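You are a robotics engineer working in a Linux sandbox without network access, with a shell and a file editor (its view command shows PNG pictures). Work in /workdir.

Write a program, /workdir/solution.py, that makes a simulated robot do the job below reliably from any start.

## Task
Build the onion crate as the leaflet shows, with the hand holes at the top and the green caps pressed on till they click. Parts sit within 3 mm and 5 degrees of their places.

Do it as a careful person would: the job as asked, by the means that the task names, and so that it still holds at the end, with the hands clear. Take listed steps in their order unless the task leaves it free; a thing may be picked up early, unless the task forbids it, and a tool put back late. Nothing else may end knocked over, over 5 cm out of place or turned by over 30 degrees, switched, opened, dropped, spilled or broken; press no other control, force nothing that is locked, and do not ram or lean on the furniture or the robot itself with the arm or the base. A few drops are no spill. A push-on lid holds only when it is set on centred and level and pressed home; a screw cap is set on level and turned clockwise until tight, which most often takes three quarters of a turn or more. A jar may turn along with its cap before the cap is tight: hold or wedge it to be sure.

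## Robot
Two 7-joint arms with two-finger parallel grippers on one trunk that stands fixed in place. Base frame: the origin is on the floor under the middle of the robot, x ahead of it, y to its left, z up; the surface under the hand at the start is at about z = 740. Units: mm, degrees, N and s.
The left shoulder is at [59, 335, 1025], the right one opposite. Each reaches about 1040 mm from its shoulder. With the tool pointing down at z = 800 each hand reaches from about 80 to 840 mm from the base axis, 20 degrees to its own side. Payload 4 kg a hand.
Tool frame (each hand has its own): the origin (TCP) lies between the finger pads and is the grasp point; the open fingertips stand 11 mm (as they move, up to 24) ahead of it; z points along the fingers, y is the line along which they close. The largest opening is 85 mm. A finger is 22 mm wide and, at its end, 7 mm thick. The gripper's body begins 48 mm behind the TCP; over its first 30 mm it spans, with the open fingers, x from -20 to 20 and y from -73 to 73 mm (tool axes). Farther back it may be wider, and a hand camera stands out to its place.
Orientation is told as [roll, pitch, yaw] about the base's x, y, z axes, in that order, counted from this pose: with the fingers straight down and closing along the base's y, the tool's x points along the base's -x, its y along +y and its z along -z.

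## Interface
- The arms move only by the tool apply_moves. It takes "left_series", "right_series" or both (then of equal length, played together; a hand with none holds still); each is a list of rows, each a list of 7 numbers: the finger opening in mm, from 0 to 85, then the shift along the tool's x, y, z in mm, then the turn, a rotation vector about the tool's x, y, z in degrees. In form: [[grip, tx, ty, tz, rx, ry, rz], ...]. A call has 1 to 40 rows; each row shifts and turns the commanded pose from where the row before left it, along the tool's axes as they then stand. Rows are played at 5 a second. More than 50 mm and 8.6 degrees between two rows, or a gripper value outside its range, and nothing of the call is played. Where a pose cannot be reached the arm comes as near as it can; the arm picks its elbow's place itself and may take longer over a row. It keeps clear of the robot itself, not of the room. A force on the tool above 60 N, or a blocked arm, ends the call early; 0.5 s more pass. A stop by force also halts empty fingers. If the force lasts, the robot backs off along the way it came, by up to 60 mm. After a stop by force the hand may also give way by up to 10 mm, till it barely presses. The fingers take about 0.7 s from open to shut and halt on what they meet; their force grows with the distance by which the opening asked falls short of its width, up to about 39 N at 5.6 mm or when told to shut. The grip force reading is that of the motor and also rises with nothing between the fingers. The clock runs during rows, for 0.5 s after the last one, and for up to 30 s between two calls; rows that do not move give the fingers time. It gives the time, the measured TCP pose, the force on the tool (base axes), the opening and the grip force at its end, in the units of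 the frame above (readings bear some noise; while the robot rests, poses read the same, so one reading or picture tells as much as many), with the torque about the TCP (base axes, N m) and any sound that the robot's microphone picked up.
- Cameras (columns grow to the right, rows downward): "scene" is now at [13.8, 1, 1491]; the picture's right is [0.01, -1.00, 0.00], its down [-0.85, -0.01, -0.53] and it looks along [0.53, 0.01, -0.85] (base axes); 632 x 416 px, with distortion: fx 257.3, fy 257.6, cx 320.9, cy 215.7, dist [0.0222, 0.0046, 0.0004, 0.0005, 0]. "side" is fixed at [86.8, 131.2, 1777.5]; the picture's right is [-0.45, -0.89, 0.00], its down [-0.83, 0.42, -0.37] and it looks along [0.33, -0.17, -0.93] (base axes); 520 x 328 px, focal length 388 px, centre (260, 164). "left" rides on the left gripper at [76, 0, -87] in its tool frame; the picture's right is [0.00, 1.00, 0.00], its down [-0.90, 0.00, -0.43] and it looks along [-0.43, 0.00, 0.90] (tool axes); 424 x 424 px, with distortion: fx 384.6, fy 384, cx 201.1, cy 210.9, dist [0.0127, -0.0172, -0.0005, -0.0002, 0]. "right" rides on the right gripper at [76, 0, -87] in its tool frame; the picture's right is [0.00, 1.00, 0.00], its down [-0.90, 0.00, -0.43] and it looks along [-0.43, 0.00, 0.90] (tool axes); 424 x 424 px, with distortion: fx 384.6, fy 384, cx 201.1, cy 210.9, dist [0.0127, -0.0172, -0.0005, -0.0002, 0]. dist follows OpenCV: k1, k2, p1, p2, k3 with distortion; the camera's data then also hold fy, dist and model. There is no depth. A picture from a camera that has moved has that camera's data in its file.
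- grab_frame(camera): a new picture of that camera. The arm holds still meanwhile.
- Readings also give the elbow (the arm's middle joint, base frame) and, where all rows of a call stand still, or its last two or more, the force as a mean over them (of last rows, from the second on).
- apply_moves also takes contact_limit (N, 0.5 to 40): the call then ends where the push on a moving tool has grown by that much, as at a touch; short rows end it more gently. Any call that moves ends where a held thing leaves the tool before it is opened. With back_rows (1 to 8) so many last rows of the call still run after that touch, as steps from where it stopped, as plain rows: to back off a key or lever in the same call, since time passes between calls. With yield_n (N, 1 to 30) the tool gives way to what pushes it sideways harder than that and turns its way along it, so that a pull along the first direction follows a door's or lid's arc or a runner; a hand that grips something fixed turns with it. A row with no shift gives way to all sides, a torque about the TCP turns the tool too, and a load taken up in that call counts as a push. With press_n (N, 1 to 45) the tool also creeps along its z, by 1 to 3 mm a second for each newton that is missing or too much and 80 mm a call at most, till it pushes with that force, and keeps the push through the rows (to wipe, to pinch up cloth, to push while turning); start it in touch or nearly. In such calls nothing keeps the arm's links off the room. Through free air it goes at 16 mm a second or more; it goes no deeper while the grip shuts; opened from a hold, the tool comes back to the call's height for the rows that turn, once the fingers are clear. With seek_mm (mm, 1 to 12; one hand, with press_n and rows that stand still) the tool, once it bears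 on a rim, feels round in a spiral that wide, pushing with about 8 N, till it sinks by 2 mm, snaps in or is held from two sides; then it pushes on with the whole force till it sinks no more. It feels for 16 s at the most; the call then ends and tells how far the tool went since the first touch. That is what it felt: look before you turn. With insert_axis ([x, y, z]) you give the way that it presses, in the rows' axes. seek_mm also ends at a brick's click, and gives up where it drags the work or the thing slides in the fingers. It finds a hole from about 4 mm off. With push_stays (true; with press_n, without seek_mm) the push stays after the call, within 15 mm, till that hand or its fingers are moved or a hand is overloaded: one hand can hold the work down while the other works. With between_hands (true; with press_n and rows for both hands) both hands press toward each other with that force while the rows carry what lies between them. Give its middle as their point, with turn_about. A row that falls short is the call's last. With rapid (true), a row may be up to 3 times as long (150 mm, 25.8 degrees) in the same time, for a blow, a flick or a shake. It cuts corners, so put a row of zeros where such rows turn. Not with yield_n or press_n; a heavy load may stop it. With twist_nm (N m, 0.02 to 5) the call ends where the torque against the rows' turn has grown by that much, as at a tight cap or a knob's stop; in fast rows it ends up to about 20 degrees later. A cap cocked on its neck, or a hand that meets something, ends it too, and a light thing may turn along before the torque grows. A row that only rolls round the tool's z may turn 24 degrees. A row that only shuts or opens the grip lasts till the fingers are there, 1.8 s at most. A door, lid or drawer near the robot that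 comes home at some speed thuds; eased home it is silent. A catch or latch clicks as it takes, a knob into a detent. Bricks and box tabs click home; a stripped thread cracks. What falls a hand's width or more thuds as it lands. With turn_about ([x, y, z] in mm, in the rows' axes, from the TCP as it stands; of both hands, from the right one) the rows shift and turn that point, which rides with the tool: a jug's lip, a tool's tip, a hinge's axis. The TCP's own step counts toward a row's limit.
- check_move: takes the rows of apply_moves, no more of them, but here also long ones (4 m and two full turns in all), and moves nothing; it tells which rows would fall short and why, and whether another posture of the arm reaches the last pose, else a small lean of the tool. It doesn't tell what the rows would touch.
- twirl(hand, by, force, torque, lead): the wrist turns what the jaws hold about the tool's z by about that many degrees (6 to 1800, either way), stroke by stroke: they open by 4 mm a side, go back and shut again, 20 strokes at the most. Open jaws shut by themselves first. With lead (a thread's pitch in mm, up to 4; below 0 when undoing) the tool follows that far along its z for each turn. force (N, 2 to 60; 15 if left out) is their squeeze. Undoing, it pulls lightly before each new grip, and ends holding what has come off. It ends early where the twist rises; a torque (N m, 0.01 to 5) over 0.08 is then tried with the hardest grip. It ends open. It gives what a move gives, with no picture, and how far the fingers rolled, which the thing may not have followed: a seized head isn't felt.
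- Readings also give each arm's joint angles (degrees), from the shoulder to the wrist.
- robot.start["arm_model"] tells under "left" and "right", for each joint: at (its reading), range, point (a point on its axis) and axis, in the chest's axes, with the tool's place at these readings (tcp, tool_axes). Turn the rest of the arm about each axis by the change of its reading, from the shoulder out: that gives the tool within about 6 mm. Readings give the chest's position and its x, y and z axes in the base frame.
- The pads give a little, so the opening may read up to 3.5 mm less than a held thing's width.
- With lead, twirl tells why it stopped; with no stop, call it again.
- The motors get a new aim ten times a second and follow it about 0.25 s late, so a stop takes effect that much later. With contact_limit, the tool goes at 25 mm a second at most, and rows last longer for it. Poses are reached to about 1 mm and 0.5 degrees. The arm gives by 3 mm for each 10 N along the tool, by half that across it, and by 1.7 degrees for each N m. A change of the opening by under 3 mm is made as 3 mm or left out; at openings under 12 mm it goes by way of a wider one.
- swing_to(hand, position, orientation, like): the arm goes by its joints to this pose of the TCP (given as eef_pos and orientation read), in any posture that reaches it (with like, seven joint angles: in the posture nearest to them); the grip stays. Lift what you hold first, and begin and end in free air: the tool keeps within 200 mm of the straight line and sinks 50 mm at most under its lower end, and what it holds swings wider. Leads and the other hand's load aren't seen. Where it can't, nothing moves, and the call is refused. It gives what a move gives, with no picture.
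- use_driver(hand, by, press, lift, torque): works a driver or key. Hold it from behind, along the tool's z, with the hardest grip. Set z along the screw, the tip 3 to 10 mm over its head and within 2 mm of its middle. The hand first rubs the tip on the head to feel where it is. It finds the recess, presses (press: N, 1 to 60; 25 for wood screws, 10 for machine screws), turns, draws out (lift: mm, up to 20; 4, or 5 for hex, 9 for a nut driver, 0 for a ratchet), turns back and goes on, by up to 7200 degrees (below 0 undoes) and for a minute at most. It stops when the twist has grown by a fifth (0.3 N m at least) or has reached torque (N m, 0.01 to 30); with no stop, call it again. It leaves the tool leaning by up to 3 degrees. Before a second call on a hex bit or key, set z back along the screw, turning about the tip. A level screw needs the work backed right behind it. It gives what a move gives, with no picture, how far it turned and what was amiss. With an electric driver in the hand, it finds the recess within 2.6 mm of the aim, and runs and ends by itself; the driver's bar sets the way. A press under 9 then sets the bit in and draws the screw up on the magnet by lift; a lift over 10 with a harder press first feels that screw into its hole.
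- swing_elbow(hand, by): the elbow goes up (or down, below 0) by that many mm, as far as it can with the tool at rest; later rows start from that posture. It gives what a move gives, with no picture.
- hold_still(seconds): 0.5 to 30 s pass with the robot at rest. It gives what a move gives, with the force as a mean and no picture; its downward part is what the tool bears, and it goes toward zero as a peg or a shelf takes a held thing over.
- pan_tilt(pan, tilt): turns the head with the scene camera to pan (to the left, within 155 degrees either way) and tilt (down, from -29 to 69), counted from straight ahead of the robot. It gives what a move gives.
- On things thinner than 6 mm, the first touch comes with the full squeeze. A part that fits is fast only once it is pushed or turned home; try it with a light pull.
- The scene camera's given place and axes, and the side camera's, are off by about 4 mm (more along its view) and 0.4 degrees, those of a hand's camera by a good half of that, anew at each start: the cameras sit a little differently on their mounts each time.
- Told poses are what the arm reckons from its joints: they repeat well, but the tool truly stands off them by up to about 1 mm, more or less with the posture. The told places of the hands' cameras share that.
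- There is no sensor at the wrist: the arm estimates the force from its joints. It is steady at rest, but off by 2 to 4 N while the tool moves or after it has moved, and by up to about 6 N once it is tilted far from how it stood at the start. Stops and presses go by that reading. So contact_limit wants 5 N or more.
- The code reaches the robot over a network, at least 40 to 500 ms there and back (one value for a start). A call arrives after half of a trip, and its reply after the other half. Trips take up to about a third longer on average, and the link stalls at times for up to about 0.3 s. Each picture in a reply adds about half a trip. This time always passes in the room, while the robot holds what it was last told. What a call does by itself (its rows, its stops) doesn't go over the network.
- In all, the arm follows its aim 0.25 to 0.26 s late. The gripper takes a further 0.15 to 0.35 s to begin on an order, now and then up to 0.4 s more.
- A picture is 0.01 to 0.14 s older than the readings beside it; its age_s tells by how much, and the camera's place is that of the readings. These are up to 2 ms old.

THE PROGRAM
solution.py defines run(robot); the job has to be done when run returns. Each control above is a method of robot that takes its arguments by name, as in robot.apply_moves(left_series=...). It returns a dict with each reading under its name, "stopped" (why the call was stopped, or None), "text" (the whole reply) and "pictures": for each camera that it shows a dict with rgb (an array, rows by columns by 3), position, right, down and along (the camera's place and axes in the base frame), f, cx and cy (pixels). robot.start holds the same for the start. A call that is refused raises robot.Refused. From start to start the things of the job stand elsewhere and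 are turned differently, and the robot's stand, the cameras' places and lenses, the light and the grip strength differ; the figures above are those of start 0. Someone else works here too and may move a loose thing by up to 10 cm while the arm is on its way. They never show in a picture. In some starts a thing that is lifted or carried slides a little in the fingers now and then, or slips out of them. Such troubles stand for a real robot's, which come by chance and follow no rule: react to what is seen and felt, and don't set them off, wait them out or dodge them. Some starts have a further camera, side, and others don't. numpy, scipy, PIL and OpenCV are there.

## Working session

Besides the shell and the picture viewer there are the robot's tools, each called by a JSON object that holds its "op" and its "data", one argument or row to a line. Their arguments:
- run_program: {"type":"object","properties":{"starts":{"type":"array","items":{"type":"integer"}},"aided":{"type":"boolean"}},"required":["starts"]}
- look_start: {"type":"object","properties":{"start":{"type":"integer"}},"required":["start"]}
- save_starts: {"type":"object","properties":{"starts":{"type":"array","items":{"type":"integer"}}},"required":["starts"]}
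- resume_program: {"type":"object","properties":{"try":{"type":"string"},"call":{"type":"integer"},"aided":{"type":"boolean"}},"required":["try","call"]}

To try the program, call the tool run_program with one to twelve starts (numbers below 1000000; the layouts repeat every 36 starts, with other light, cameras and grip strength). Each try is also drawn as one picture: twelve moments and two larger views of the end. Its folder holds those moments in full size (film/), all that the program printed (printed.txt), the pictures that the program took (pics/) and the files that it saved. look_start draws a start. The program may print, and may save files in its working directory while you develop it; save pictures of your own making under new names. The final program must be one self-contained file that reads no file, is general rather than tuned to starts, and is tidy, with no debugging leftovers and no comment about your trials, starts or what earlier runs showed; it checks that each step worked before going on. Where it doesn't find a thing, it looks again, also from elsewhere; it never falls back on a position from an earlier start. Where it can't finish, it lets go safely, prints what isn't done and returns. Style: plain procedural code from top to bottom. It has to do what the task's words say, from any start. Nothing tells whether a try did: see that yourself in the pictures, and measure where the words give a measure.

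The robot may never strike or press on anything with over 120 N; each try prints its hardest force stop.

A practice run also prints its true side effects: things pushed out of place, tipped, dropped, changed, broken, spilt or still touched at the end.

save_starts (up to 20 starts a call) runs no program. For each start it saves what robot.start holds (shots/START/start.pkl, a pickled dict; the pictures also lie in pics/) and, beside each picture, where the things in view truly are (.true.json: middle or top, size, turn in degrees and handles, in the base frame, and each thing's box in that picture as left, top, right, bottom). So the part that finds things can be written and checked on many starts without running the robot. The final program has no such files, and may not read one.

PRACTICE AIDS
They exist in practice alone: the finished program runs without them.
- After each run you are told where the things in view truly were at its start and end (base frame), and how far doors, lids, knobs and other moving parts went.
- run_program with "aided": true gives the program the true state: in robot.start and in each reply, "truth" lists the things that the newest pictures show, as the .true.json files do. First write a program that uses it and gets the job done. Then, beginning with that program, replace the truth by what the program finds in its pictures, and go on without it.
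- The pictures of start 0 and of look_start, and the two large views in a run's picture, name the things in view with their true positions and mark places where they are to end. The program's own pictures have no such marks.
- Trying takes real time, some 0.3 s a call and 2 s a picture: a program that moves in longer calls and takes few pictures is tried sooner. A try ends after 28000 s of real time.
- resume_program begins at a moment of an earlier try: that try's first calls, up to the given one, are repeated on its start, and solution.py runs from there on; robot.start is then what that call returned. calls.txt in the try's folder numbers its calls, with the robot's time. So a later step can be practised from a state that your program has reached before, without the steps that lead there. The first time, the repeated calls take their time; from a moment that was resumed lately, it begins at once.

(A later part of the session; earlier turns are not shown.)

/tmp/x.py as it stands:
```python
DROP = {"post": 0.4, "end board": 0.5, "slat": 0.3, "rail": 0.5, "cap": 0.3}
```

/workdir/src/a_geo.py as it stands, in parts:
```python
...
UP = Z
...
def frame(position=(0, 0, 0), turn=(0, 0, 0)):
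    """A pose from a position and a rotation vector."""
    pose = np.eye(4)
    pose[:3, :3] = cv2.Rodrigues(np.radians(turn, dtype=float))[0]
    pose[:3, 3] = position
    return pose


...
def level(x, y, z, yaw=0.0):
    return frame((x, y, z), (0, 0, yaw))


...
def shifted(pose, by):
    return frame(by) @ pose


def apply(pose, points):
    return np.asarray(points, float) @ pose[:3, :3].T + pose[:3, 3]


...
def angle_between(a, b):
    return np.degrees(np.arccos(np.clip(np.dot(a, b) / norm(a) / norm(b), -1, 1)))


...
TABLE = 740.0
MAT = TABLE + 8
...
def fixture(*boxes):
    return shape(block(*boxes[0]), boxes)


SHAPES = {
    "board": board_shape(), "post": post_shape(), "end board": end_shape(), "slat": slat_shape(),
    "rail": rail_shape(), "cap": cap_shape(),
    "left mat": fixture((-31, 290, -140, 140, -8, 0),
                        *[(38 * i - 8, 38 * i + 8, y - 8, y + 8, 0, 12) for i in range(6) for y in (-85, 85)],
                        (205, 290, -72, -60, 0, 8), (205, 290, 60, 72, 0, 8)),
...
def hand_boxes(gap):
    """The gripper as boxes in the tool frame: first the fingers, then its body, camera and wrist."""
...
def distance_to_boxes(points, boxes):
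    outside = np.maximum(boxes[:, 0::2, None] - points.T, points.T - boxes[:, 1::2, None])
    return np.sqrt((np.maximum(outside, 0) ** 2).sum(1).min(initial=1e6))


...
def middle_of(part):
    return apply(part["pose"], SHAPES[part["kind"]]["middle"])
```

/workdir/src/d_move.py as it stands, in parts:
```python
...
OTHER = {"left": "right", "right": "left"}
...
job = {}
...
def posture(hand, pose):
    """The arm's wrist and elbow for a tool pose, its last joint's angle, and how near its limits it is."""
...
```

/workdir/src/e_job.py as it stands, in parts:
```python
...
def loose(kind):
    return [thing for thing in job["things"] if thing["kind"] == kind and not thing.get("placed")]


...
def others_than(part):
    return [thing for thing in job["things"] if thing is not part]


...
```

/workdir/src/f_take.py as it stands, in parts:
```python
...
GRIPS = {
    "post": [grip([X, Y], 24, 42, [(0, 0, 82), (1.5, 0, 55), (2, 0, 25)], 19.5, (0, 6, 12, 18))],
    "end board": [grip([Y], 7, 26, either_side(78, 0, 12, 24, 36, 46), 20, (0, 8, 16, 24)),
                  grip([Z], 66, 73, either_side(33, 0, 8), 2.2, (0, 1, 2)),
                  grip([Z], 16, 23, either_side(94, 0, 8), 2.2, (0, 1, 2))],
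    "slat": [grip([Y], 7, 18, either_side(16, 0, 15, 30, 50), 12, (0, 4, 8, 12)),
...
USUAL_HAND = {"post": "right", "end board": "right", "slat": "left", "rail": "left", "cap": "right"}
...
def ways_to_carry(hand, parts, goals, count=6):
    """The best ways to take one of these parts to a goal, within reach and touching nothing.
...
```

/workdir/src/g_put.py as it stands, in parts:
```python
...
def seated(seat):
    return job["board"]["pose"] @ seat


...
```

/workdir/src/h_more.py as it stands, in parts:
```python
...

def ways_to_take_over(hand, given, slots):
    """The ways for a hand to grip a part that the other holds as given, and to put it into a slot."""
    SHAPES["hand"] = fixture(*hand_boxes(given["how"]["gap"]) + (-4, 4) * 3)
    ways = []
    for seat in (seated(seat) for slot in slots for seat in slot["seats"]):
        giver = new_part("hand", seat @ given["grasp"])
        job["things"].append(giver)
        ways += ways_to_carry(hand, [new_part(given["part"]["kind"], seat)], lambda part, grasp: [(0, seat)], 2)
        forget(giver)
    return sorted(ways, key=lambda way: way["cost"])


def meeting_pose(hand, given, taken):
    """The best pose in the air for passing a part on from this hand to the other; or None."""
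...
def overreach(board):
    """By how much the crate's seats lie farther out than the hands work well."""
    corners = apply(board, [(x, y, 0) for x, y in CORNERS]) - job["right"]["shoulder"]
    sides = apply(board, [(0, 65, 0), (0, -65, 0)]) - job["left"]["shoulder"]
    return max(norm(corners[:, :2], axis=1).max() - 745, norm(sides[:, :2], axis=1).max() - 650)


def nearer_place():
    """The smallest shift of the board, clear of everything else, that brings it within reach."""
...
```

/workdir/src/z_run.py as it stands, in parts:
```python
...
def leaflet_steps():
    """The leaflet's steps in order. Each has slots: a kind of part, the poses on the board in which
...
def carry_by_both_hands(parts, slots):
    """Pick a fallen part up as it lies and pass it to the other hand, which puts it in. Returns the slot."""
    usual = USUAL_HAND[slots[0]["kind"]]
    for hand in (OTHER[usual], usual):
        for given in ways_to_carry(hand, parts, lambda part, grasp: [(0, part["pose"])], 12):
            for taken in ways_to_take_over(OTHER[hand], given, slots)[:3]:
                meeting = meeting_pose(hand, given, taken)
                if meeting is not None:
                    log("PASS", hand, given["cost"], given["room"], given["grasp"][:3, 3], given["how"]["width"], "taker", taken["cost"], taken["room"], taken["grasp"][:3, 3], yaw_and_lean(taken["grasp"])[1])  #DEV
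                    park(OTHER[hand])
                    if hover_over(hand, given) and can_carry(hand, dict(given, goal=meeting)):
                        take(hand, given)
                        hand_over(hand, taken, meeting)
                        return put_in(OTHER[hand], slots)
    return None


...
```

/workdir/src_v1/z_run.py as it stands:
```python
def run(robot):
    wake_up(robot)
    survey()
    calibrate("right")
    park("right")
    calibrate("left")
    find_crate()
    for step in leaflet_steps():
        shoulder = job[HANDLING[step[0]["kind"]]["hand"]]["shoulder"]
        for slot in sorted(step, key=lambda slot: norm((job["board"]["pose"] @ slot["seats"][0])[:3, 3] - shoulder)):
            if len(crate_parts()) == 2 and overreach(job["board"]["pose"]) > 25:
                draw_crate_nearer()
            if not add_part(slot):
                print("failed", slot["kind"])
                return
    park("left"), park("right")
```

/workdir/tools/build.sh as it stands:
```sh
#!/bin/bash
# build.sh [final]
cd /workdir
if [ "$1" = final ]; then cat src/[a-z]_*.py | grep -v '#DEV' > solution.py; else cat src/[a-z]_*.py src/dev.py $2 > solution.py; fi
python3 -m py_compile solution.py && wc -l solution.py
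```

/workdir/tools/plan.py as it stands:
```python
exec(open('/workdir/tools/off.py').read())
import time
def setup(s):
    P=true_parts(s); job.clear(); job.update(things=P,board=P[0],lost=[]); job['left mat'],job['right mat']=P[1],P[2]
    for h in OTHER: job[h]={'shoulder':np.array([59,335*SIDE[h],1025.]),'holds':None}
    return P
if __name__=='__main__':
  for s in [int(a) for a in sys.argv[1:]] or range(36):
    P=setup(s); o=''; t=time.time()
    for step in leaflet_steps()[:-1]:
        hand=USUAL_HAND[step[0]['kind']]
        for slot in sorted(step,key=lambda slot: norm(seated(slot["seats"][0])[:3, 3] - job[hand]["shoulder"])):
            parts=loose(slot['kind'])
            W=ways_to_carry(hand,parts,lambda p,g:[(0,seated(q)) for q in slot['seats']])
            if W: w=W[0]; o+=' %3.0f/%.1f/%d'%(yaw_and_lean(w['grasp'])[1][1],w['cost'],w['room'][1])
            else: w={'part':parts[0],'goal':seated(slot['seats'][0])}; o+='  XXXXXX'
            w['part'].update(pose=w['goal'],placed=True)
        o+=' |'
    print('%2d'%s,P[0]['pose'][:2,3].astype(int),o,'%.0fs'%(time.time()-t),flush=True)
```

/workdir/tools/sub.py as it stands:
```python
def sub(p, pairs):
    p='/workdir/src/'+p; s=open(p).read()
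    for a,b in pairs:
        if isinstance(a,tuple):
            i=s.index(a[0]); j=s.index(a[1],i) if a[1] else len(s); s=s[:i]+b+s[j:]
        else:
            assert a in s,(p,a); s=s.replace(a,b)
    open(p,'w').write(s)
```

```bash
cd /workdir; cat > tools/t_pass.py <<'EOF'
__name__='x'
exec(open('/workdir/tools/plan.py').read())
rng=np.random.default_rng(int(sys.argv[1]))
for n in range(int(sys.argv[2])):
    s=rng.integers(36); P=setup(s)
    if overreach(job['board']['pose'])>25: job['board']['pose']=shifted(job['board']['pose'],nearer_place())
    steps=leaflet_steps(); order=[(k,sl) for k,st in enumerate(steps[:-1]) for sl in st]; N=rng.integers(12) if len(sys.argv)<4 else int(sys.argv[3])
    for k,sl in order[:N]: loose(sl['kind'])[0].update(pose=seated(sl['seats'][0]),placed=True)
    slots=[sl for k,sl in order[N:] if k==order[N][0]]; kind=slots[0]['kind']; part=loose(kind)[0]
    while True:
        c=seated(slots[0]['seats'][0])[:3,3]+rng.normal(0,90,3); c[2]=0
        part['pose']=level(*c,rng.uniform(0,360))@frame(turn=(90,0,0))@frame(turn=(0,0,90*rng.integers(4)*(kind=='post')))@frame(-SHAPES[kind]['middle'])
        for z in (TABLE,MAT,TABLE+18):
            part['pose']=shifted(part['pose'],UP*(z+0.3-apply(part['pose'],SHAPES[kind]['wire'])[:,2].min()))
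            w=apply(part['pose'],SHAPES[kind]['wire'])
            ok=all(distance_to_boxes(apply(inv(t['pose']),w),SHAPES[t['kind']]['boxes'])>0 for t in others_than(part))
            if ok: break
        if ok: break
    o=f"{s} N{N} {kind} at {middle_of(part).astype(int)} board {apply(inv(P[0]['pose']),middle_of(part)).astype(int)}:"; t=time.time()
    D=[(h,w) for h in OTHER for sl in slots for w in ways_to_carry(h,[part],lambda p,g:[(0,seated(q)) for q in sl['seats']],1)]
    o+=' direct %s %.0fs'%([(h[0],round(w['cost'],1)) for h,w in D],time.time()-t); t=time.time()
    R=None; usual=USUAL_HAND[kind]
    for hand in (OTHER[usual],usual):
        G=ways_to_carry(hand,[part],lambda p,g:[(0,p['pose'])],12); o+=' %s%d'%(hand[0],len(G))
        for i,given in enumerate(G):
            for taken in ways_to_take_over(OTHER[hand],given,slots)[:3]:
                m=meeting_pose(hand,given,taken)
                if m is not None: R=1; o+=' pass %d c%.1f w%d %s / c%.1f %s lean %d lift %d; rolls %d %d'%(i,given['cost'],given['how']['width'],given['grasp'][:3,3].astype(int),taken['cost'],taken['grasp'][:3,3].astype(int),angle_between(taken['grasp'][:3,2],-UP),taken['room'][1],posture(hand,m@given['grasp'])['roll'],posture(OTHER[hand],m@taken['grasp'])['roll']); break
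            if R: break
        if R: break
    print(o,'' if R else 'NOPASS','%.0fs'%(time.time()-t),flush=True)
EOF
timeout 570 python3 tools/t_pass.py 0 24
```

```text
30 N7 slat at [489 195 761] board [-44 -92   3]: direct [] 0s r12 pass 0 c0.7 w27 [ 3 22 17] / c1.6 [-47   0  37] lean 9 lift 8; rolls -124 -69  4s
25 N10 slat at [624  58 743] board [-17 137 -14]: direct [] 0s r2 pass 0 c5.2 w27 [48 22 17] / c0.2 [-2  0 29] lean 9 lift 0; rolls -105 1  2s
25 N7 slat at [309 -40 743] board [  53 -185  -14]: direct [] 0s r12 pass 0 c0.5 w27 [-3 22 17] / c1.4 [47  0 29] lean 9 lift 0; rolls -6 -24  2s
18 N0 post at [568 -55 770] board [91 13 12]: direct [('l', np.float64(1.6)), ('l', np.float64(0.9)), ('r', np.float64(0.9))] 0s l12 pass 0 c0.4 w24 [-16   0  82] / c0.6 [ 0  0 98] lean 0 lift 12; rolls 96 16  2s
33 N3 post at [584  36 770] board [37 61 12]: direct [('l', np.float64(5.0))] 0s l12 pass 0 c0.4 w24 [ 0 16 82] / c0.6 [ 0  0 98] lean 0 lift 12; rolls -121 105  1s
31 N11 slat at [ 526 -217  751] board [ -40 -164   -6]: direct [] 0s r12 pass 0 c0.3 w27 [ 0 21 17] / c1.3 [-50   0  27] lean 0 lift 0; rolls -105 10  3s
27 N0 post at [526  82 770] board [-56  32  12]: direct [('l', np.float64(1.1)), ('l', np.float64(1.1)), ('l', np.float64(3.5)), ('l', np.float64(9.7))] 0s l12 pass 0 c0.4 w24 [16  0 82] / c0.6 [ 0  0 98] lean 0 lift 12; rolls 58 105  2s
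22 N4 end board at [716  -6 761] board [ 35 154   3]: direct [] 0s l8 pass 0 c0.4 w66 [-5 17 33] / c1.1 [35  0 83] lean 9 lift 0; rolls 9 -29  3s
29 N3 post at [544 -85 770] board [125 -11  12]: direct [] 0s l12 pass 0 c0.4 w24 [  0 -16  81] / c0.6 [ 0  0 98] lean 0 lift 12; rolls -121 105  1s
35 N2 post at [428  44 770] board [-122  -87   12]: direct [('l', np.float64(6.7)), ('r', np.float64(0.9))] 0s l12 pass 0 c0.4 w24 [  0 -16  82] / c0.6 [ 0  0 98] lean 0 lift 12; rolls -83 16  2s
14 N10 slat at [345  -4 743] board [-183   12  -14]: direct [] 0s r12 pass 0 c0.5 w27 [ 3 22 17] / c1.0 [-34   0  30] lean 19 lift 0; rolls -111 -4  5s
4 N8 slat at [ 482 -145  751] board [164 -32  -6]: direct [] 0s r0 l0 NOPASS 2s
29 N5 end board at [739  80 743] board [-16 201 -14]: direct [] 0s l12 pass 0 c1.1 w66 [-13  17  32] / c0.6 [24  0 83] lean 9 lift 0; rolls 124 113  1s
33 N4 end board at [520  39 761] board [35 -1  3]: direct [] 0s l12 pass 0 c0.4 w66 [ 0 14 33] / c1.6 [ 36   0 105] lean 0 lift 24; rolls 6 12  8s
25 N3 post at [681  12 752] board [ 33 190  -5]: direct [('r', np.float64(2.2))] 0s l12 pass 0 c1.7 w24 [-18   0  79] / c0.4 [ 0  0 92] lean 0 lift 6; rolls 54 38  0s
23 N11 slat at [169 -66 743] board [ -37 -326  -14]: direct [] 0s r12 pass 0 c0.8 w27 [ 7 23 17] / c1.0 [-32   0  33] lean 9 lift 4; rolls -105 20  2s
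15 N7 slat at [ 364 -149  751] board [ 129 -170   -6]: direct [] 0s r12 pass 0 c0.1 w27 [-3 22 16] / c1.4 [47  0 29] lean 9 lift 0; rolls -6 -24  3s
12 N9 slat at [294  42 743] board [-184  -36  -14]: direct [] 0s r12 pass 0 c0.4 w27 [ 0 21 17] / c1.3 [50  0 27] lean 0 lift 0; rolls -6 -19  3s
15 N7 slat at [ 443 -102  761] board [ 82 -91   3]: direct [] 0s r10 pass 0 c0.8 w27 [-28  22  17] / c0.5 [15  0 35] lean 0 lift 8; rolls -6 -30  1s
8 N4 end board at [318  50 743] board [191 -54 -14]: direct [] 0s l12 pass 0 c0.5 w66 [-2 16 33] / c1.3 [36  0 97] lean 0 lift 16; rolls -31 106  7s
0 N7 slat at [373 137 751] board [-107 -161   -6]: direct [] 0s r12 pass 1 c0.1 w27 [ 3 22 17] / c1.4 [-47   0  29] lean 9 lift 0; rolls -124 -68  7s
21 N4 end board at [516 150 761] board [-20 -47   3]: direct [] 0s l12 pass 0 c0.4 w66 [ 0 14 33] / c1.6 [-36   0 105] lean 0 lift 24; rolls -31 98  3s
25 N10 slat at [736   0 743] board [ 51 243 -14]: direct [] 0s r12 pass 0 c1.1 w27 [32 23 17] / c0.2 [-15   0  27] lean 0 lift 0; rolls -105 26  2s
9 N2 post at [440 173 770] board [-45 -59  12]: direct [] 0s l12 pass 0 c0.4 w24 [  0 -16  82] / c0.6 [ 0  0 98] lean 0 lift 12; rolls 96 16  1s
```

```bash
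cd /workdir; cat > /tmp/e4.py <<'EOF'
exec(open('tools/sub.py').read())
sub('h_more.py',[('''    SHAPES["hand"] = fixture(*hand_boxes(given["how"]["gap"]) + (-4, 4) * 3)
''','''    SHAPES["hand"] = fixture(*np.vstack([hand_boxes(given["how"][key]) for key in ("width", "gap")]) + (-4, 4) * 3)
'''),
('''def ways_to_take_over''','''def leaving_room(part, grasp):
    """As a goal, the place where a part lies; with a cost for gripping it where the other hand should."""
    _, x, z = min(GRIPS[part["kind"]][0]["points"])
    return [(3 * max(1 - norm(grasp[[0, 2], 3] - (x, z)) / 45, 0), part["pose"])]


def ways_to_take_over''')])
sub('z_run.py',[('lambda part, grasp: [(0, part["pose"])], 12)','leaving_room, 12)')])
EOF
python3 /tmp/e4.py; sed -i "s/lambda p,g:\[(0,p\['pose'\])\],12/leaving_room,12/" tools/t_pass.py; timeout 570 python3 tools/t_pass.py 0 16
```

```text
30 N7 slat at [489 195 761] board [-44 -92   3]: direct [] 0s r12 pass 0 c1.8 w27 [55 22 17] / c0.4 [-15   0  35] lean 0 lift 8; rolls 31 -113  2s
25 N10 slat at [624  58 743] board [-17 137 -14]: direct [] 0s r2 pass 0 c5.2 w27 [48 22 17] / c0.2 [-2  0 29] lean 9 lift 0; rolls -105 1  2s
25 N7 slat at [309 -40 743] board [  53 -185  -14]: direct [] 0s r12 pass 0 c1.7 w27 [-52  21  17] / c0.2 [15  0 27] lean 0 lift 0; rolls -6 -20  1s
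18 N0 post at [568 -55 770] board [91 13 12]: direct [('l', np.float64(1.6)), ('l', np.float64(0.9)), ('r', np.float64(0.9))] 1s l12 pass 0 c2.5 w24 [-17   0  25] / c0.0 [ 0  0 86] lean 0 lift 0; rolls 96 -5  1s
33 N3 post at [584  36 770] board [37 61 12]: direct [('l', np.float64(5.0))] 0s l12 pass 0 c3.3 w24 [ 0 16 55] / c0.5 [ 0  0 98] lean 0 lift 12; rolls 96 105  1s
31 N11 slat at [ 526 -217  751] board [ -40 -164   -6]: direct [] 0s r12 pass 0 c1.5 w27 [-48  22  17] / c0.2 [ 2  0 29] lean 9 lift 0; rolls -132 120  2s
27 N0 post at [526  82 770] board [-56  32  12]: direct [('l', np.float64(1.1)), ('l', np.float64(1.1)), ('l', np.float64(3.5)), ('l', np.float64(9.7))] 0s l12 pass 0 c2.4 w24 [16  0 25] / c0.0 [ 0  0 86] lean 0 lift 0; rolls 96 14  1s
22 N4 end board at [716  -6 761] board [ 35 154   3]: direct [] 0s l8 pass 0 c0.4 w66 [-5 17 33] / c1.1 [35  0 83] lean 9 lift 0; rolls 9 -29  7s
29 N3 post at [544 -85 770] board [125 -11  12]: direct [] 0s l12 pass 0 c2.9 w24 [  0 -18  26] / c0.0 [ 0  0 86] lean 0 lift 0; rolls -83 -112  1s
35 N2 post at [428  44 770] board [-122  -87   12]: direct [('l', np.float64(6.7)), ('r', np.float64(0.9))] 0s l12 pass 0 c2.0 w24 [ 0 -4 25] / c0.0 [ 0  0 86] lean 0 lift 0; rolls -83 -78  0s
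14 N10 slat at [345  -4 743] board [-183   12  -14]: direct [] 0s r12 pass 0 c1.7 w27 [51 21 16] / c0.1 [ 0  0 27] lean 0 lift 0; rolls -124 -109  1s
4 N8 slat at [ 482 -145  751] board [164 -32  -6]: direct [] 0s r0 l0 NOPASS 2s
29 N5 end board at [739  80 743] board [-16 201 -14]: direct [] 0s l12 pass 0 c1.1 w66 [-13  17  32] / c0.7 [24  0 83] lean 9 lift 0; rolls 124 113  3s
33 N4 end board at [520  39 761] board [35 -1  3]: direct [] 0s l12 pass 0 c0.4 w66 [ 0 14 33] / c1.6 [ 36   0 105] lean 0 lift 24; rolls 6 12  11s
25 N3 post at [681  12 752] board [ 33 190  -5]: direct [('r', np.float64(2.2))] 0s l12 pass 0 c3.5 w24 [-18   0  23] / c0.0 [ 0  0 86] lean 0 lift 0; rolls 54 14  0s
23 N11 slat at [169 -66 743] board [ -37 -326  -14]: direct [] 0s r12 pass 0 c2.0 w27 [32 23 17] / c0.2 [-14   0  27] lean 0 lift 0; rolls -132 -104  1s
```

```bash
cd /workdir; tools/build.sh dev /tmp/x.py
```

```text
2047 solution.py
```

{"op": "run_program", "data": {
  "starts": [0,3,7,12],
  "aided": true
}}

```text
start 0: the program ran to its end; ended at 1568 s after 808 calls; force stops 0; side effects: none; picture: runs/018_start0/film.png
truly, at the start (base frame, mm): bottom board middle [535.0, 30.0, 749.0], turned -90.0 degrees; slat middle [360.0, 320.0, 765.0], turned -90.0 degrees; slat middle [398.0, 320.0, 765.0], turned -90.0 degrees; slat middle [436.0, 320.0, 765.0], turned -90.0 degrees; slat middle [474.0, 320.0, 765.0], turned -90.0 degrees; slat middle [512.0, 320.0, 765.0], turned -90.0 degrees; slat middle [550.0, 320.0, 765.0], turned -90.0 degrees; top rail middle [582.0, 320.0, 761.0], turned -90.0 degrees; top rail middle [630.0, 320.0, 761.0], turned -90.0 degrees; corner post middle [446.0, -158.0, 820.0], turned -91.0 degrees; corner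 post middle [445.0, -222.0, 820.0], turned -91.0 degrees; corner post middle [443.0, -286.0, 820.0], turned -91.0 degrees; corner post middle [442.0, -350.0, 820.0], turned -91.0 degrees; end board middle [524.0, -256.0, 799.0], turned -91.0 degrees; end board middle [589.0, -257.0, 799.0], turned -91.0 degrees; ball cap middle [380.0, -130.0, 759.0], turned -152.0 degrees
truly, at the end (base frame, mm): bottom board middle [535.0, 30.0, 749.0], turned -90.0 degrees; slat middle [600.0, 30.0, 843.0], turned -90.0 degrees; slat middle [600.0, 29.0, 809.0], turned 90.0 degrees; slat middle [470.0, 31.0, 809.0], turned -90.0 degrees; slat middle [600.0, 30.0, 775.0], turned 90.0 degrees; slat middle [470.0, 30.0, 775.0], turned 90.0 degrees; slat middle [470.0, 31.0, 843.0], turned -90.0 degrees; top rail middle [600.0, 30.0, 866.0], turned 90.0 degrees; top rail middle [470.0, 31.0, 866.0], turned -90.0 degrees; corner post middle [470.0, -75.0, 812.0], turned -1.0 degrees; corner post middle [600.0, -75.0, 812.0], turned 90.0 degrees; corner post middle [600.0, 135.0, 812.0], turned -180.0 degrees; corner post middle [470.0, 136.0, 812.0], turned -90.0 degrees; end board middle [535.0, -75.0, 809.0], turned 0.0 degrees; end board middle [535.0, 135.0, 809.0], turned 179.0 degrees; ball cap middle [600.0, 135.0, 883.0], turned 89.0 degrees
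Setback: injected slip
Setback: injected slip
Setback: injected slip
Setback: injected slip
Setback: injected slip
The crate is built.

start 3: the program ran to its end; ended at 1926 s after 904 calls; force stops 0; side effects: none; picture: runs/018_start3/film.png
truly, at the start (base frame, mm): bottom board middle [545.0, 76.0, 749.0], turned -88.0 degrees; slat middle [363.0, 392.0, 765.0], turned -94.0 degrees; slat middle [401.0, 389.0, 765.0], turned -94.0 degrees; slat middle [439.0, 386.0, 765.0], turned -94.0 degrees; slat middle [477.0, 383.0, 765.0], turned -94.0 degrees; slat middle [515.0, 380.0, 765.0], turned -94.0 degrees; slat middle [553.0, 378.0, 765.0], turned -94.0 degrees; top rail middle [585.0, 375.0, 761.0], turned -94.0 degrees; top rail middle [632.0, 372.0, 761.0], turned -94.0 degrees; corner post middle [465.0, -115.0, 820.0], turned -92.0 degrees; corner post middle [463.0, -179.0, 820.0], turned -92.0 degrees; corner post middle [461.0, -243.0, 820.0], turned -92.0 degrees; corner post middle [458.0, -307.0, 820.0], turned -92.0 degrees; end board middle [542.0, -213.0, 799.0], turned -92.0 degrees; end board middle [607.0, -216.0, 799.0], turned -92.0 degrees; ball cap middle [389.0, -16.0, 752.0], turned 36.0 degrees
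truly, at the end (base frame, mm): bottom board middle [525.0, 90.0, 749.0], turned -84.0 degrees; slat middle [363.0, 392.0, 765.0], turned -94.0 degrees; slat middle [401.0, 389.0, 765.0], turned -94.0 degrees; slat middle [460.0, 83.0, 775.0], turned 96.0 degrees; slat middle [476.0, 390.0, 772.0], turned -93.0 degrees; slat middle [678.0, 80.0, 743.0], turned 93.0 degrees; slat middle [553.0, 378.0, 765.0], turned -94.0 degrees; top rail middle [585.0, 375.0, 761.0], turned -94.0 degrees; top rail middle [632.0, 372.0, 761.0], turned -94.0 degrees; corner post middle [601.0, -8.0, 812.0], turned 95.0 degrees; corner post middle [471.0, -22.0, 812.0], turned 6.0 degrees; corner post middle [449.0, 187.0, 812.0], turned -84.0 degrees; corner post middle [579.0, 201.0, 812.0], turned 96.0 degrees; end board middle [536.0, -15.0, 809.0], turned -174.0 degrees; end board middle [513.0, 194.0, 809.0], turned 6.0 degrees; ball cap middle [389.0, -16.0, 752.0], turned 36.0 degrees
Setback: injected slip
Setback: injected slip
Setback: no post could be taken
Setback: no post could be taken
Setback: injected slip
Setback: injected slip
Setback: the slat cannot be put in as it sits in the fingers
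Setback: the slat cannot be put in as it sits in the fingers
Setback: the slat cannot be put in as it sits in the fingers
Setback: the slat cannot be put in as it sits in the fingers
Setback: the slat cannot be put in as it sits in the fingers
Setback: the slat cannot be put in as it sits in the fingers
Setback: the slat cannot be put in as it sits in the fingers
Not done: 1 x slat, 2 x slat, 2 x slat, 2 x rail, 4 x cap

start 7: the program ran to its end; ended at 3729 s after 2047 calls; force stops 0; side effects: crate cap3 on the floor; picture: runs/018_start7/film.png
truly, at the start (base frame, mm): bottom board middle [532.0, -19.0, 749.0], turned -84.0 degrees; slat middle [361.0, 274.0, 765.0], turned -88.0 degrees; slat middle [399.0, 276.0, 765.0], turned -88.0 degrees; slat middle [437.0, 277.0, 765.0], turned -88.0 degrees; slat middle [475.0, 279.0, 765.0], turned -88.0 degrees; slat middle [513.0, 280.0, 765.0], turned -88.0 degrees; slat middle [551.0, 282.0, 765.0], turned -88.0 degrees; top rail middle [583.0, 283.0, 761.0], turned -88.0 degrees; top rail middle [631.0, 285.0, 761.0], turned -88.0 degrees; corner post middle [460.0, -214.0, 820.0], turned -90.0 degrees; corner post middle [460.0, -278.0, 820.0], turned -90.0 degrees; corner post middle [460.0, -342.0, 820.0], turned -90.0 degrees; corner post middle [460.0, -406.0, 820.0], turned -90.0 degrees; end board middle [540.0, -310.0, 799.0], turned -90.0 degrees; end board middle [605.0, -310.0, 799.0], turned -90.0 degrees; ball cap middle [403.0, -206.0, 759.0], turned -37.0 degrees
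truly, at the end (base frame, mm): bottom board middle [531.0, -20.0, 749.0], turned -85.0 degrees; slat middle [467.0, -25.0, 843.0], turned -85.0 degrees; slat middle [596.0, -13.0, 809.0], turned -84.0 degrees; slat middle [467.0, -25.0, 809.0], turned -85.0 degrees; slat middle [467.0, -26.0, 775.0], turned 95.0 degrees; slat middle [597.0, -13.0, 775.0], turned 95.0 degrees; slat middle [596.0, -13.0, 843.0], turned 96.0 degrees; top rail middle [466.0, -26.0, 866.0], turned -85.0 degrees; top rail middle [597.0, -13.0, 866.0], turned -84.0 degrees; corner post middle [457.0, 79.0, 812.0], turned -84.0 degrees; corner post middle [586.0, 91.0, 812.0], turned -175.0 degrees; corner post middle [606.0, -118.0, 812.0], turned 95.0 degrees; corner post middle [477.0, -130.0, 812.0], turned 5.0 degrees; end board middle [522.0, 85.0, 809.0], turned 5.0 degrees; end board middle [542.0, -124.0, 809.0], turned 6.0 degrees; ball cap middle [606.0, -118.0, 883.0], turned -55.0 degrees
Setback: injected slip
Setback: the post slipped from the fingers
Setback: injected slip
Setback: the fingers did not close on the end board
Setback: the end board is not where it was
Setback: injected slip
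Setback: injected slip
Setback: no cap could be taken
Setback: no cap could be taken
Setback: no cap could be taken
Setback: no cap could be taken
Setback: no cap could be taken
Setback: no cap could be taken
Setback: no cap could be taken
Setback: no cap could be taken
Not done: 1 x cap

start 12: the program ran to its end; ended at 1338 s after 740 calls; force stops 0; side effects: none; picture: runs/018_start12/film.png
truly, at the start (base frame, mm): bottom board middle [481.0, 67.0, 749.0], turned -4.0 degrees; slat middle [310.0, 370.0, 765.0], turned -90.0 degrees; slat middle [348.0, 370.0, 765.0], turned -90.0 degrees; slat middle [386.0, 370.0, 765.0], turned -90.0 degrees; slat middle [424.0, 370.0, 765.0], turned -90.0 degrees; slat middle [462.0, 370.0, 765.0], turned -90.0 degrees; slat middle [500.0, 370.0, 765.0], turned -90.0 degrees; top rail middle [532.0, 370.0, 761.0], turned -90.0 degrees; top rail middle [580.0, 370.0, 761.0], turned -90.0 degrees; corner post middle [410.0, -114.0, 820.0], turned -90.0 degrees; corner post middle [410.0, -178.0, 820.0], turned -90.0 degrees; corner post middle [410.0, -242.0, 820.0], turned -90.0 degrees; corner post middle [410.0, -306.0, 820.0], turned -90.0 degrees; end board middle [490.0, -210.0, 799.0], turned -90.0 degrees; end board middle [555.0, -210.0, 799.0], turned -90.0 degrees; ball cap middle [336.0, -93.0, 759.0], turned 135.0 degrees
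truly, at the end (base frame, mm): bottom board middle [481.0, 66.0, 749.0], turned -4.0 degrees; slat middle [478.0, 1.0, 843.0], turned 176.0 degrees; slat middle [478.0, 1.0, 809.0], turned 176.0 degrees; slat middle [486.0, 131.0, 809.0], turned -3.0 degrees; slat middle [478.0, 1.0, 775.0], turned 176.0 degrees; slat middle [486.0, 131.0, 775.0], turned -4.0 degrees; slat middle [486.0, 131.0, 843.0], turned -3.0 degrees; top rail middle [486.0, 131.0, 866.0], turned -4.0 degrees; top rail middle [574.0, 367.0, 761.0], turned -87.0 degrees; corner post middle [381.0, 137.0, 812.0], turned -94.0 degrees; corner post middle [583.0, -5.0, 812.0], turned 86.0 degrees; corner post middle [373.0, 8.0, 812.0], turned -4.0 degrees; corner post middle [591.0, 124.0, 812.0], turned 177.0 degrees; end board middle [377.0, 72.0, 809.0], turned 86.0 degrees; end board middle [586.0, 59.0, 809.0], turned 86.0 degrees; ball cap middle [336.0, -93.0, 759.0], turned 135.0 degrees
Setback: injected slip
Setback: injected slip
Setback: injected slip
Setback: injected slip
Setback: the fingers did not close on the rail
Setback: the rail is not where it was
Setback: no rail could be taken
Setback: no rail could be taken
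Setback: the rail is not where it was
Setback: the rail is not where it was
Setback: no rail could be taken
Setback: no rail could be taken
Setback: no rail could be taken
Not done: 1 x rail, 4 x cap
```

```bash
cd /workdir; cat > tools/ev.sh <<'EOF'
#!/bin/bash
grep -hE "INJECTED|SETBACK|FOUND|PASS|held out|take over|turn |^ *[0-9.]+ cap |STOP|then|draw" "$@" | cut -c1-210
EOF
chmod +x tools/ev.sh; for s in 0 3; do echo == $s; tools/ev.sh runs/018_start$s/log.txt; done; grep CHECKPOINT runs/018_start0/log.txt | tail -1
```

```text
== 0
  96.1 INJECTED drop of post [468.6, -76.2, 862.8] on board [106.19 -66.93 104.8 ] None
 100.7 SETBACK injected slip
 155.6 FOUND post [ 447.14 -159.61  820.3 ] on board [189.74 -88.03   8.    -0.05  -0.04  -0.72] (array([-0.14, -0.39, -0.3 ]), -91.0, 0)
 508.5 INJECTED drop of slat [469.6, 45.6, 892.8] on board [-14.95 -64.89 134.8 ] None
 512.2 SETBACK injected slip
 550.0 FOUND slat [469.22  29.18 774.9 ] on board [   0.39  -65.57   -0.1    -0.29   -1.24 -179.94] (array([ 0.78, -0.18,  0.1 ]), 90.0, 0)
 782.3 INJECTED drop of slat [426.8, 144.0, 949.1] on board [-113.68 -109.06  191.1 ] thud
 789.0 SETBACK injected slip
 825.7 FOUND slat [406.48 169.68 750.23] on board [-124.26 -121.81  -10.25  -49.83  -78.75   88.27] (array([-0.48,  0.32, -0.23]), 22.0, 83)
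 825.7 PASS right 3.06 (2.3, 0) [-50.95 -21.33  17.  ] 27 taker 0.08 (4.2, 0) [ 0.    0.   27.92] [0. 0.]
 857.6 held out [ 1.82  2.55  0.42 -0.45 -0.1  -0.17] 0.88 84 26.8
 863.5 take over [ 0.05  1.08 -0.3   0.68  0.05  0.39] 0.84 225
1025.8 INJECTED drop of rail [582.5, 294.7, 939.8] on board [-265.24   46.88  181.8 ] thud
1029.5 SETBACK injected slip
1092.9 FOUND rail [472.53 298.36 764.64] on board [-268.72  -61.75    1.64    0.08    0.83  157.12] (array([0.47, 0.64, 0.36]), -113.0, 180)
1174.9 cap [ 388.27 -349.31  758.45] tilt 0.0 [-0.  0.  1.] 0.86
1251.2 cap [ 329.57 -288.69  758.65] tilt 0.0 [ 0. -0.  1.] 0.84
1322.8 cap [ 486.11 -216.41  758.6 ] tilt 0.0 [0. 0. 1.] 0.9
1400.3 cap [ 380.12 -129.7   758.49] tilt 0.0 [0. 0. 1.] 0.84
1438.7 INJECTED drop of cap [598.4, 133.5, 896.7] on board [-103.44   62.99  138.7 ] None
1445.4 SETBACK injected slip
1502.6 cap [ 379.06 -129.59  758.46] tilt 0.0 [-0. -0.  1.] 0.72
== 3
  98.2 INJECTED drop of post [484.0, -30.8, 865.4] on board [104.83 -63.2  107.4 ] None
 103.3 SETBACK injected slip
 157.0 FOUND post [ 462.87 -179.68  820.65] on board [254.25 -90.3    8.35  -0.27   0.04  -4.6 ] (array([ 1.13, -0.32, -0.65]), -92.0, 0)
 337.9 INJECTED drop of post [544.9, -22.0, 1022.1] on board [ 97.33  -3.06 264.1 ] thud
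 343.3 SETBACK injected slip
 410.4 FOUND post [ 513.16 -158.84  761.93] on board [180.88 -31.79   4.84  10.56  90.34  -0.21] (array([-0.16, -0.16, -1.93]), 175.0, 90)
 410.4 SETBACK no post could be taken
 446.8 FOUND post [ 512.14 -158.8   761.58] on board [181.06 -32.53   4.5  -64.87  75.93 -72.15] (array([ 0.86, -0.2 , -1.58]), 175.0, 90)
 446.8 SETBACK no post could be taken
 486.0 FOUND post [ 511.63 -158.78  760.7 ] on board [180.82 -33.37   3.16   3.06  90.52  -7.55] (array([ 1.37, -0.22, -0.7 ]), 175.0, 90)
 486.0 PASS left 3.85 (1.8, 18) [-22.22  -0.    24.81] 24 taker 1.54 (10.0, 0) [ 2.11  0.   88.55] [-0. 30.]
 520.9 held out [-0.03 -1.46 -3.51  0.24  0.23  0.26] 0.75 116 24.0
 525.8 take over [-1.25  2.5   3.63  0.04  0.13  0.66] 0.72 58
 620.0 INJECTED drop of end board [544.4, -120.3, 1002.9] on board [195.36  -5.06 244.9 ] thud
 624.6 SETBACK injected slip
 664.9 FOUND end board [ 517.3  -144.67  767.94] on board [188.7    5.98   6.56  82.    30.1   28.38] (array([ 2.7 , -1.33, -1.94]), -51.0, 86)
 664.9 PASS left 0.77 (8.6, 0) [-3.32 16.52 33.  ] 66 taker 1.34 (3.4, 16) [36.    0.   97.92] [ 0. -0.]
 704.7 held out [ 0.99 -2.65 -3.79  0.12 -0.95 -1.09] 0.86 131 66.0
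 711.3 take over [-2.38  1.87  2.34  0.29 -0.04  0.14] 0.83 142
 813.0 then 3.44 -0.61 [ 2.83  1.75 -0.73  0.55  0.09  0.19]
 904.3 INJECTED drop of slat [603.9, 78.0, 950.3] on board [  1.44  61.36 192.3 ] None
 913.3 SETBACK injected slip
 952.6 FOUND slat [677.4   79.92 743.65] on board [  1.57 151.71 -15.03  87.72   0.9    0.89] (array([ 0.6 ,  0.08, -0.65]), 93.0, 90)
1045.4 SETBACK the slat cannot be put in as it sits in the fingers
1090.0 FOUND slat [476.33 385.23 765.  ] on board [-309.5   -47.57  -10.      0.45    0.8   173.05] (array([ 0.67, -0.23, -0.  ]), -94.0, 0)
1183.0 SETBACK the slat cannot be put in as it sits in the fingers
1229.0 FOUND slat [476.84 387.56 764.57] on board [-310.36  -44.88  -10.43    0.18    0.5   172.86] (array([ 0.16, -0.56,  0.43]), -94.0, 0)
1313.8 SETBACK the slat cannot be put in as it sits in the fingers
1362.8 FOUND slat [477.6  394.42 770.74] on board [-315.09  -40.02   -4.11   -4.27   10.79  170.57] (array([0.4 , 0.58, 0.26]), -95.0, 8)
1449.8 SETBACK the slat cannot be put in as it sits in the fingers
1501.0 FOUND slat [476.64 391.33 765.35] on board [-311.95  -34.86   -9.65   -0.06    0.64  171.61] (array([ 0.36,  0.67, -0.35]), -94.0, 0)
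1583.9 SETBACK the slat cannot be put in as it sits in the fingers
1631.2 FOUND slat [476.85 390.16 764.87] on board [-308.67  -28.16  -10.13   -0.39    0.04   -9.34] (array([ 0.15, -0.16,  0.13]), -94.0, 0)
1718.5 SETBACK the slat cannot be put in as it sits in the fingers
1764.9 FOUND slat [474.95 390.35 771.6 ] on board [-309.41  -25.15   -3.36    5.94    0.31  170.86] (array([0.05, 0.65, 0.4 ]), -93.0, 4)
1893.7 SETBACK the slat cannot be put in as it sits in the fingers
1375.6 CHECKPOINT call 723 cap 1 cpu 141.16
```

```bash
cd /workdir; for s in 7 12; do echo == $s; tools/ev.sh runs/018_start$s/log.txt; grep CHECKPOINT runs/018_start$s/log.txt | tail -1; done; ls -l --time-style=full-iso runs/018_start*/log.txt runs/018_start*/k001*
```

```text
== 7
 250.6 INJECTED drop of post [583.3, 89.6, 841.4] on board [-105.03   61.28   83.4 ] None
 253.7 SETBACK injected slip
 304.0 FOUND post [ 459.98 -278.55  820.15] on board [249.94 -96.48   7.85  -0.1   -0.09  -6.45] (array([-0.98,  1.55, -0.15]), -90.0, 0)
 336.4    STOP stopped in row 12 (right hand): the held thing left the tool; the commanded pose is now the measured one
 336.4 SETBACK the post slipped from the fingers
 377.8 FOUND post [531.89 -73.03 828.4 ] on board [ 52.2   -6.1   16.11   0.06  -0.17 -52.75] (array([-0.89,  1.03, -0.4 ]), -137.0, 0)
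 452.8 INJECTED drop of end board [541.3, -125.2, 946.0] on board [104.98  -0.97 188.  ] None
 456.3 SETBACK injected slip
 519.5 FOUND end board [748.4  -48.91 805.16] on board [ -2.6  215.71  47.21 110.02  25.48 107.9 ] (array([-207.4 ,  -75.09,    3.84]), 6.0, 0)
 519.5 PASS right 1.84 (2.1, 0) [25.14 18.5  94.  ] 16 taker 0.46 (4.4, 0) [-24.68   0.    83.46] [ -0. -10.]
 550.2 SETBACK the fingers did not close on the end board
 631.0 FOUND end board [ 539.01 -107.75  802.94] on board [ 87.54 -53.01  45.   -76.49 -56.56 -56.06] (array([  1.99, -16.25,   6.06]), 6.0, 0)
 631.0 PASS left 5.95 (2.4, 0) [42.21  0.   76.03] 7 taker 0.07 (10.0, 0) [-12.    -0.    81.92] [-0. -0.]
 663.6 SETBACK the end board is not where it was
 973.4 FOUND end board [ 542.32 -124.71  809.6 ] on board [104.49  -0.45   0.6    0.14   0.41 -89.9 ] (array([-1.32,  0.71, -0.6 ]), 6.0, 0)
1257.1 INJECTED drop of slat [414.2, 246.8, 951.0] on board [-275.43  -90.97  193.  ] thud
1260.9 SETBACK injected slip
1297.4 FOUND slat [417.31 280.8  764.46] on board [-309.8   -99.72    2.94  -78.02    0.92   -0.71] (array([ 1.69,  0.2 , -1.46]), -86.0, 90)
1327.2 FOUND rail [581.6  283.06 761.03] on board [-296.56   79.49   -1.96   -0.04   -3.45  177.04] (array([ 1.4 , -0.06, -0.03]), -88.0, 0)
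1327.2 PASS right 3.41 (7.0, 0) [ 51.91 -21.35  17.  ] 27 taker 0.08 (4.2, 0) [-0.    0.   27.92] [-0.  0.]
1359.0 held out [ 0.76 -0.09 -2.8  -0.18 -0.14 -0.06] 0.81 88 27.5
1365.6 take over [-0.52  2.   -0.1  -0.74 -0.09 -0.44] 0.76 240
1634.2 cap [ 346.88 -494.71  751.96] tilt 180.0 [-0. -0. -1.] 0.54
1634.2 turn right 3.8 (1.3, 0) leans [-0. 30.] [ -0. -44.] to [ 455.69 -365.45  782.22] [ 0.48 -0.83 -0.28]
1654.1 INJECTED drop of cap [436.0, -385.7, 949.4] on board [ 356.43 -127.98  191.4 ] thud, thud, thud
1659.5 SETBACK injected slip
1714.1 cap [ 342.84 -340.77  758.59] tilt 0.0 [ 0. -0.  1.] 0.74
1780.2 cap [ 293.73 -229.84  752.07] tilt 133.98 [-0.08 -0.71 -0.69] 0.79
1780.2 turn right 2.58 (1.3, 0) leans [ -0. -10.] [ -0.   -37.98] to [ 455.69 -365.45  782.5 ] [ 0.48 -0.83 -0.28]
1822.5 cap [ 458.26 -368.28  778.29] tilt 82.86 [ 0.52 -0.85  0.12] 0.67
1822.5 turn right 3.82 (1.5, 0) leans [  0. -40.] [ 0.   30.86] to [ 461.22 -377.42  766.75] [0.   0.21 0.98]
1869.6 cap [ 460.88 -379.69  776.57] tilt 0.0 [-0.  0.  1.] 0.82
1971.5 cap [ 404.34 -207.61  758.68] tilt 0.0 [0. 0. 1.] 0.77
2253.8 SETBACK no cap could be taken
2464.0 SETBACK no cap could be taken
2676.4 SETBACK no cap could be taken
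2883.3 SETBACK no cap could be taken
3091.5 SETBACK no cap could be taken
3301.8 SETBACK no cap could be taken
3511.3 SETBACK no cap could be taken
3721.9 SETBACK no cap could be taken
2049.9 CHECKPOINT call 1082 cap 1 cpu 362.15
== 12
  71.1 INJECTED drop of post [410.2, -241.5, 948.0] on board [ -52.   -311.68  190.  ] None
  74.2 SETBACK injected slip
 109.5 FOUND post [ 409.67 -242.52  820.05] on board [ -52.54 -313.51    7.76   -0.17   -0.14  -83.84] (array([ 0.33,  0.52, -0.05]), -87.0, 0)
 288.9 INJECTED drop of post [590.3, 125.4, 842.8] on board [105.22  66.27  84.8 ] None
 292.1 SETBACK injected slip
 340.7 FOUND post [ 410.25 -307.82  820.09] on board [ -47.53 -378.26    7.79   -0.1    -0.    -87.99] (array([-0.25, -0.18, -0.09]), -91.0, 0)
 504.4 INJECTED drop of slat [460.5, 384.1, 947.0] on board [-42.28 315.48 189.  ] thud
 507.6 SETBACK injected slip
 537.7 FOUND slat [462.42 366.27 765.31] on board [-39.28 297.36  -9.69  -0.21   0.25 -86.49] (array([-0.42, -0.27, -0.31]), -90.0, 0)
 722.6 then 1.49 1.2 [-0.4  -0.2   0.16  0.8  -0.58 -0.34]
 838.5 INJECTED drop of rail [486.4, 131.1, 865.8] on board [ -0.06  65.36 107.8 ] None
 841.9 SETBACK injected slip
 888.1 FOUND rail [579.97 367.04 765.39] on board [ 78.04 305.44   2.74  16.82  17.61  94.97] (array([-0.97, -0.04, -4.39]), -87.0, 0)
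 923.4 SETBACK the fingers did not close on the rail
 951.4 FOUND rail [575.59 366.84 767.05] on board [ 77.21 305.38   4.61  22.13 -20.15 -81.91] (array([-1.59,  0.16, -6.05]), -87.0, 0)
1030.1 SETBACK the rail is not where it was
1059.2 FOUND rail [571.74 366.71 756.31] on board [ 69.34 304.73  -6.33  16.4   18.39  94.99] (array([2.26, 0.29, 4.69]), -87.0, 0)
1059.2 SETBACK no rail could be taken
1101.3 FOUND rail [572.02 366.59 756.28] on board [ 69.88 304.72  -6.39  15.61  17.54  95.06] (array([1.98, 0.41, 4.72]), -87.0, 0)
1101.3 SETBACK no rail could be taken
1142.4 FOUND rail [574.87 366.67 765.24] on board [ 76.45 305.32   2.67 -18.58 -19.69  95.02] (array([-0.87,  0.33, -4.24]), -87.0, 0)
1163.2 SETBACK the rail is not where it was
1191.1 FOUND rail [574.86 366.65 765.8 ] on board [ 76.59 305.25   3.2  -18.14 -18.75  95.14] (array([-0.86,  0.35, -4.8 ]), -87.0, 0)
1211.0 SETBACK the rail is not where it was
1239.1 FOUND rail [571.63 366.72 756.23] on board [ 69.46 304.64  -6.37  17.29  19.36  94.76] (array([2.37, 0.28, 4.77]), -87.0, 0)
1239.1 SETBACK no rail could be taken
1279.1 FOUND rail [571.78 366.65 756.19] on board [ 69.41 304.89  -6.45 -17.87  15.9  -82.59] (array([2.22, 0.35, 4.81]), -87.0, 0)
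1279.1 SETBACK no rail could be taken
1318.5 FOUND rail [572.04 366.77 756.69] on board [ 70.35 304.7   -6.   -16.69  14.95 -82.91] (array([1.96, 0.23, 4.31]), -87.0, 0)
1318.5 SETBACK no rail could be taken
1018.9 CHECKPOINT call 606 rail 1 cpu 129.08
-rw-r--r-- 1 agent agent 1157057 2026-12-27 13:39:38.878957091 +0000 runs/018_start0/k001_cal_right.pkl
-rw-r--r-- 1 agent agent   36141 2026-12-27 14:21:18.014844858 +0000 runs/018_start0/log.txt
-rw-r--r-- 1 agent agent 1082227 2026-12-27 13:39:35.430108926 +0000 runs/018_start12/k001_cal_right.pkl
-rw-r--r-- 1 agent agent   37582 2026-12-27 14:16:04.022858959 +0000 runs/018_start12/log.txt
-rw-r--r-- 1 agent agent 1128880 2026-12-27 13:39:49.334167581 +0000 runs/018_start3/k001_cal_right.pkl
-rw-r--r-- 1 agent agent   44883 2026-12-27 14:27:31.347598218 +0000 runs/018_start3/log.txt
-rw-r--r-- 1 agent agent 1165057 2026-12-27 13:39:39.148582246 +0000 runs/018_start7/k001_cal_right.pkl
-rw-r--r-- 1 agent agent   65229 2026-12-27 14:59:35.266741691 +0000 runs/018_start7/log.txt
```

```bash
cd /workdir; awk '$1>=950 && $1<=1047' runs/018_start3/log.txt | cut -c1-200; awk '$1>=1000 && $1<=1130' runs/018_start12/log.txt | cut -c1-200 | head -5
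```

```text
 952.6    view left 315 3 130
 952.6 stock 0.83 [('s', np.float64(0.97), 21), ('s', np.float64(0.97), 43), ('s', np.float64(0.86), 22), ('s', np.float64(0.86), 68), ('r', np.float64(0.96), 117), ('r', np.float64(0.6), 187)]
 952.6    stray slat 451.57 0.84 625 [677.4   79.92 743.65] [ 0.06 -1.   -0.  ] [-1.   -0.06  0.04]
 952.6    stray slat 349.72 0.82 515 [678.01  79.89 742.18] [ 0.06 -1.    0.  ] [0.99 0.06 0.08]
 952.6    stray slat 346.35 0.8 532 [678.28  80.   749.68] [-0.06  1.    0.01] [0.88 0.05 0.47]
 952.6    stray slat 346.03 0.8 532 [678.28  80.01 749.69] [ 0.06 -1.   -0.01] [-0.88 -0.05 -0.47]
 952.6    stray slat 345.9 0.8 532 [678.28  79.99 749.69] [ 0.06 -1.   -0.01] [0.88 0.05 0.47]
 952.6    stray slat 344.76 0.8 532 [678.27  80.   749.68] [-0.06  1.    0.01] [-0.88 -0.05 -0.47]
 952.6 FOUND slat [677.4   79.92 743.65] on board [  1.57 151.71 -15.03  87.72   0.9    0.89] (array([ 0.6 ,  0.08, -0.65]), 93.0, 90)
 952.6 WAY left slat 0.25 room (3.9, 0) grasp [ 2.08 -0.   29.46] [-0.   10.04] rolls -100 134
 975.7 take slat [ 0.01  0.02  0.   -0.04 -0.    0.05] found 1.0 251 lag [-1.85  1.91 -3.53] (array([ 0.3 , -0.51,  0.  ]), -94.0, 0)
 982.4 gripped True 6.8 [0.6, -1.6, 0.6]
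 990.6   crate [ 0.44 -0.5  -0.12] 0.82 3 276 [-1.55 -2.12  0.83]
 990.6   held [ 0.73  0.17 -0.41  0.93  0.45 -0.22] f 0.83 229 (array([0.05, 0.87, 0.45]), 92.0, 1)
 990.6   off [-1.25 -2.84 55.56  1.18  0.91 -0.53] 4.51
 997.1   crate [-0.04 -0.09  0.1 ] 0.81 3 274 [-1.57 -2.27  0.82]
 997.1   held [-0.61  0.03 -0.4   0.22  0.01  0.07] f 0.82 281 (array([0.05, 0.87, 0.52]), 93.0, 1)
 997.1   off [-0.64  0.94 -0.52  0.1  -0.08  0.26] 1.54
1001.6   crate [-0.03 -0.13 -0.06] 0.81 3 273 [-1.53 -2.39  0.8 ]
1001.6   held [-0.11 -0.14  0.34  0.15 -0.05 -0.18] f 0.83 272 (array([0.24, 0.86, 0.69]), 93.0, 1)
1001.6   off [-0.75 -0.04  0.31  0.28 -0.12  0.15] 0.94
1008.3   push 110.53 8 stopped [  1.4  -0.8 -84.7] [1.6, -2.2, -1.0]
1008.3 down short 22.83
1011.4   push 27.83 16 stopped [ 0.  -0.4 -8.4] [1.1, -1.1, 0.1]
1011.4   crate [-3.67 -0.17  0.45] 0.49 3 192 [ 0.92 -0.67 -0.64]
1023.8 board [-2.11 -2.73  0.   -0.   -0.    0.85] 0.85 76.35 [539.15  77.74 758.    -0.    -0.   -86.84]
1034.2   crate [-0.61  1.06 -0.33] 0.81 3 329 [-1.8  -3.96 -1.03]
1034.2   held [ 2.08 -0.07  2.53  0.18 11.42 -0.18] f 0.85 240 (array([0.64, 0.85, 0.62]), -87.0, 11)
1034.2   off [-2.45  4.65 58.68 -0.13 10.87 -0.63] 8.17
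1045.4 board [ 0.47 -0.67  0.    0.   -0.    0.32] 0.84 145.45 [539.49  77.91 758.    -0.    -0.   -86.85]
1045.4 SETBACK the slat cannot be put in as it sits in the fingers
1000.7   crate [-0.12  0.14 -0.17] 0.75 3 264 [0.34 0.47 0.75]
1000.7   held [-0.1  -0.01 -0.49 -0.15 -0.17  0.08] f 0.93 318 (array([ 0.65, -0.31,  0.1 ]), -3.0, 0)
1000.7   off [ 0.23 -0.28 -0.4   0.17 -0.14  0.44] 1.28
1004.6   crate [ 0.09  0.1  -0.01] 0.74 3 264 [0.46 0.58 0.71]
1004.6   held [-0.03  0.03  0.09 -0.08 -0.04  0.01] f 0.91 310 (array([ 0.53, -0.34, -0.03]), -3.0, 0)
```

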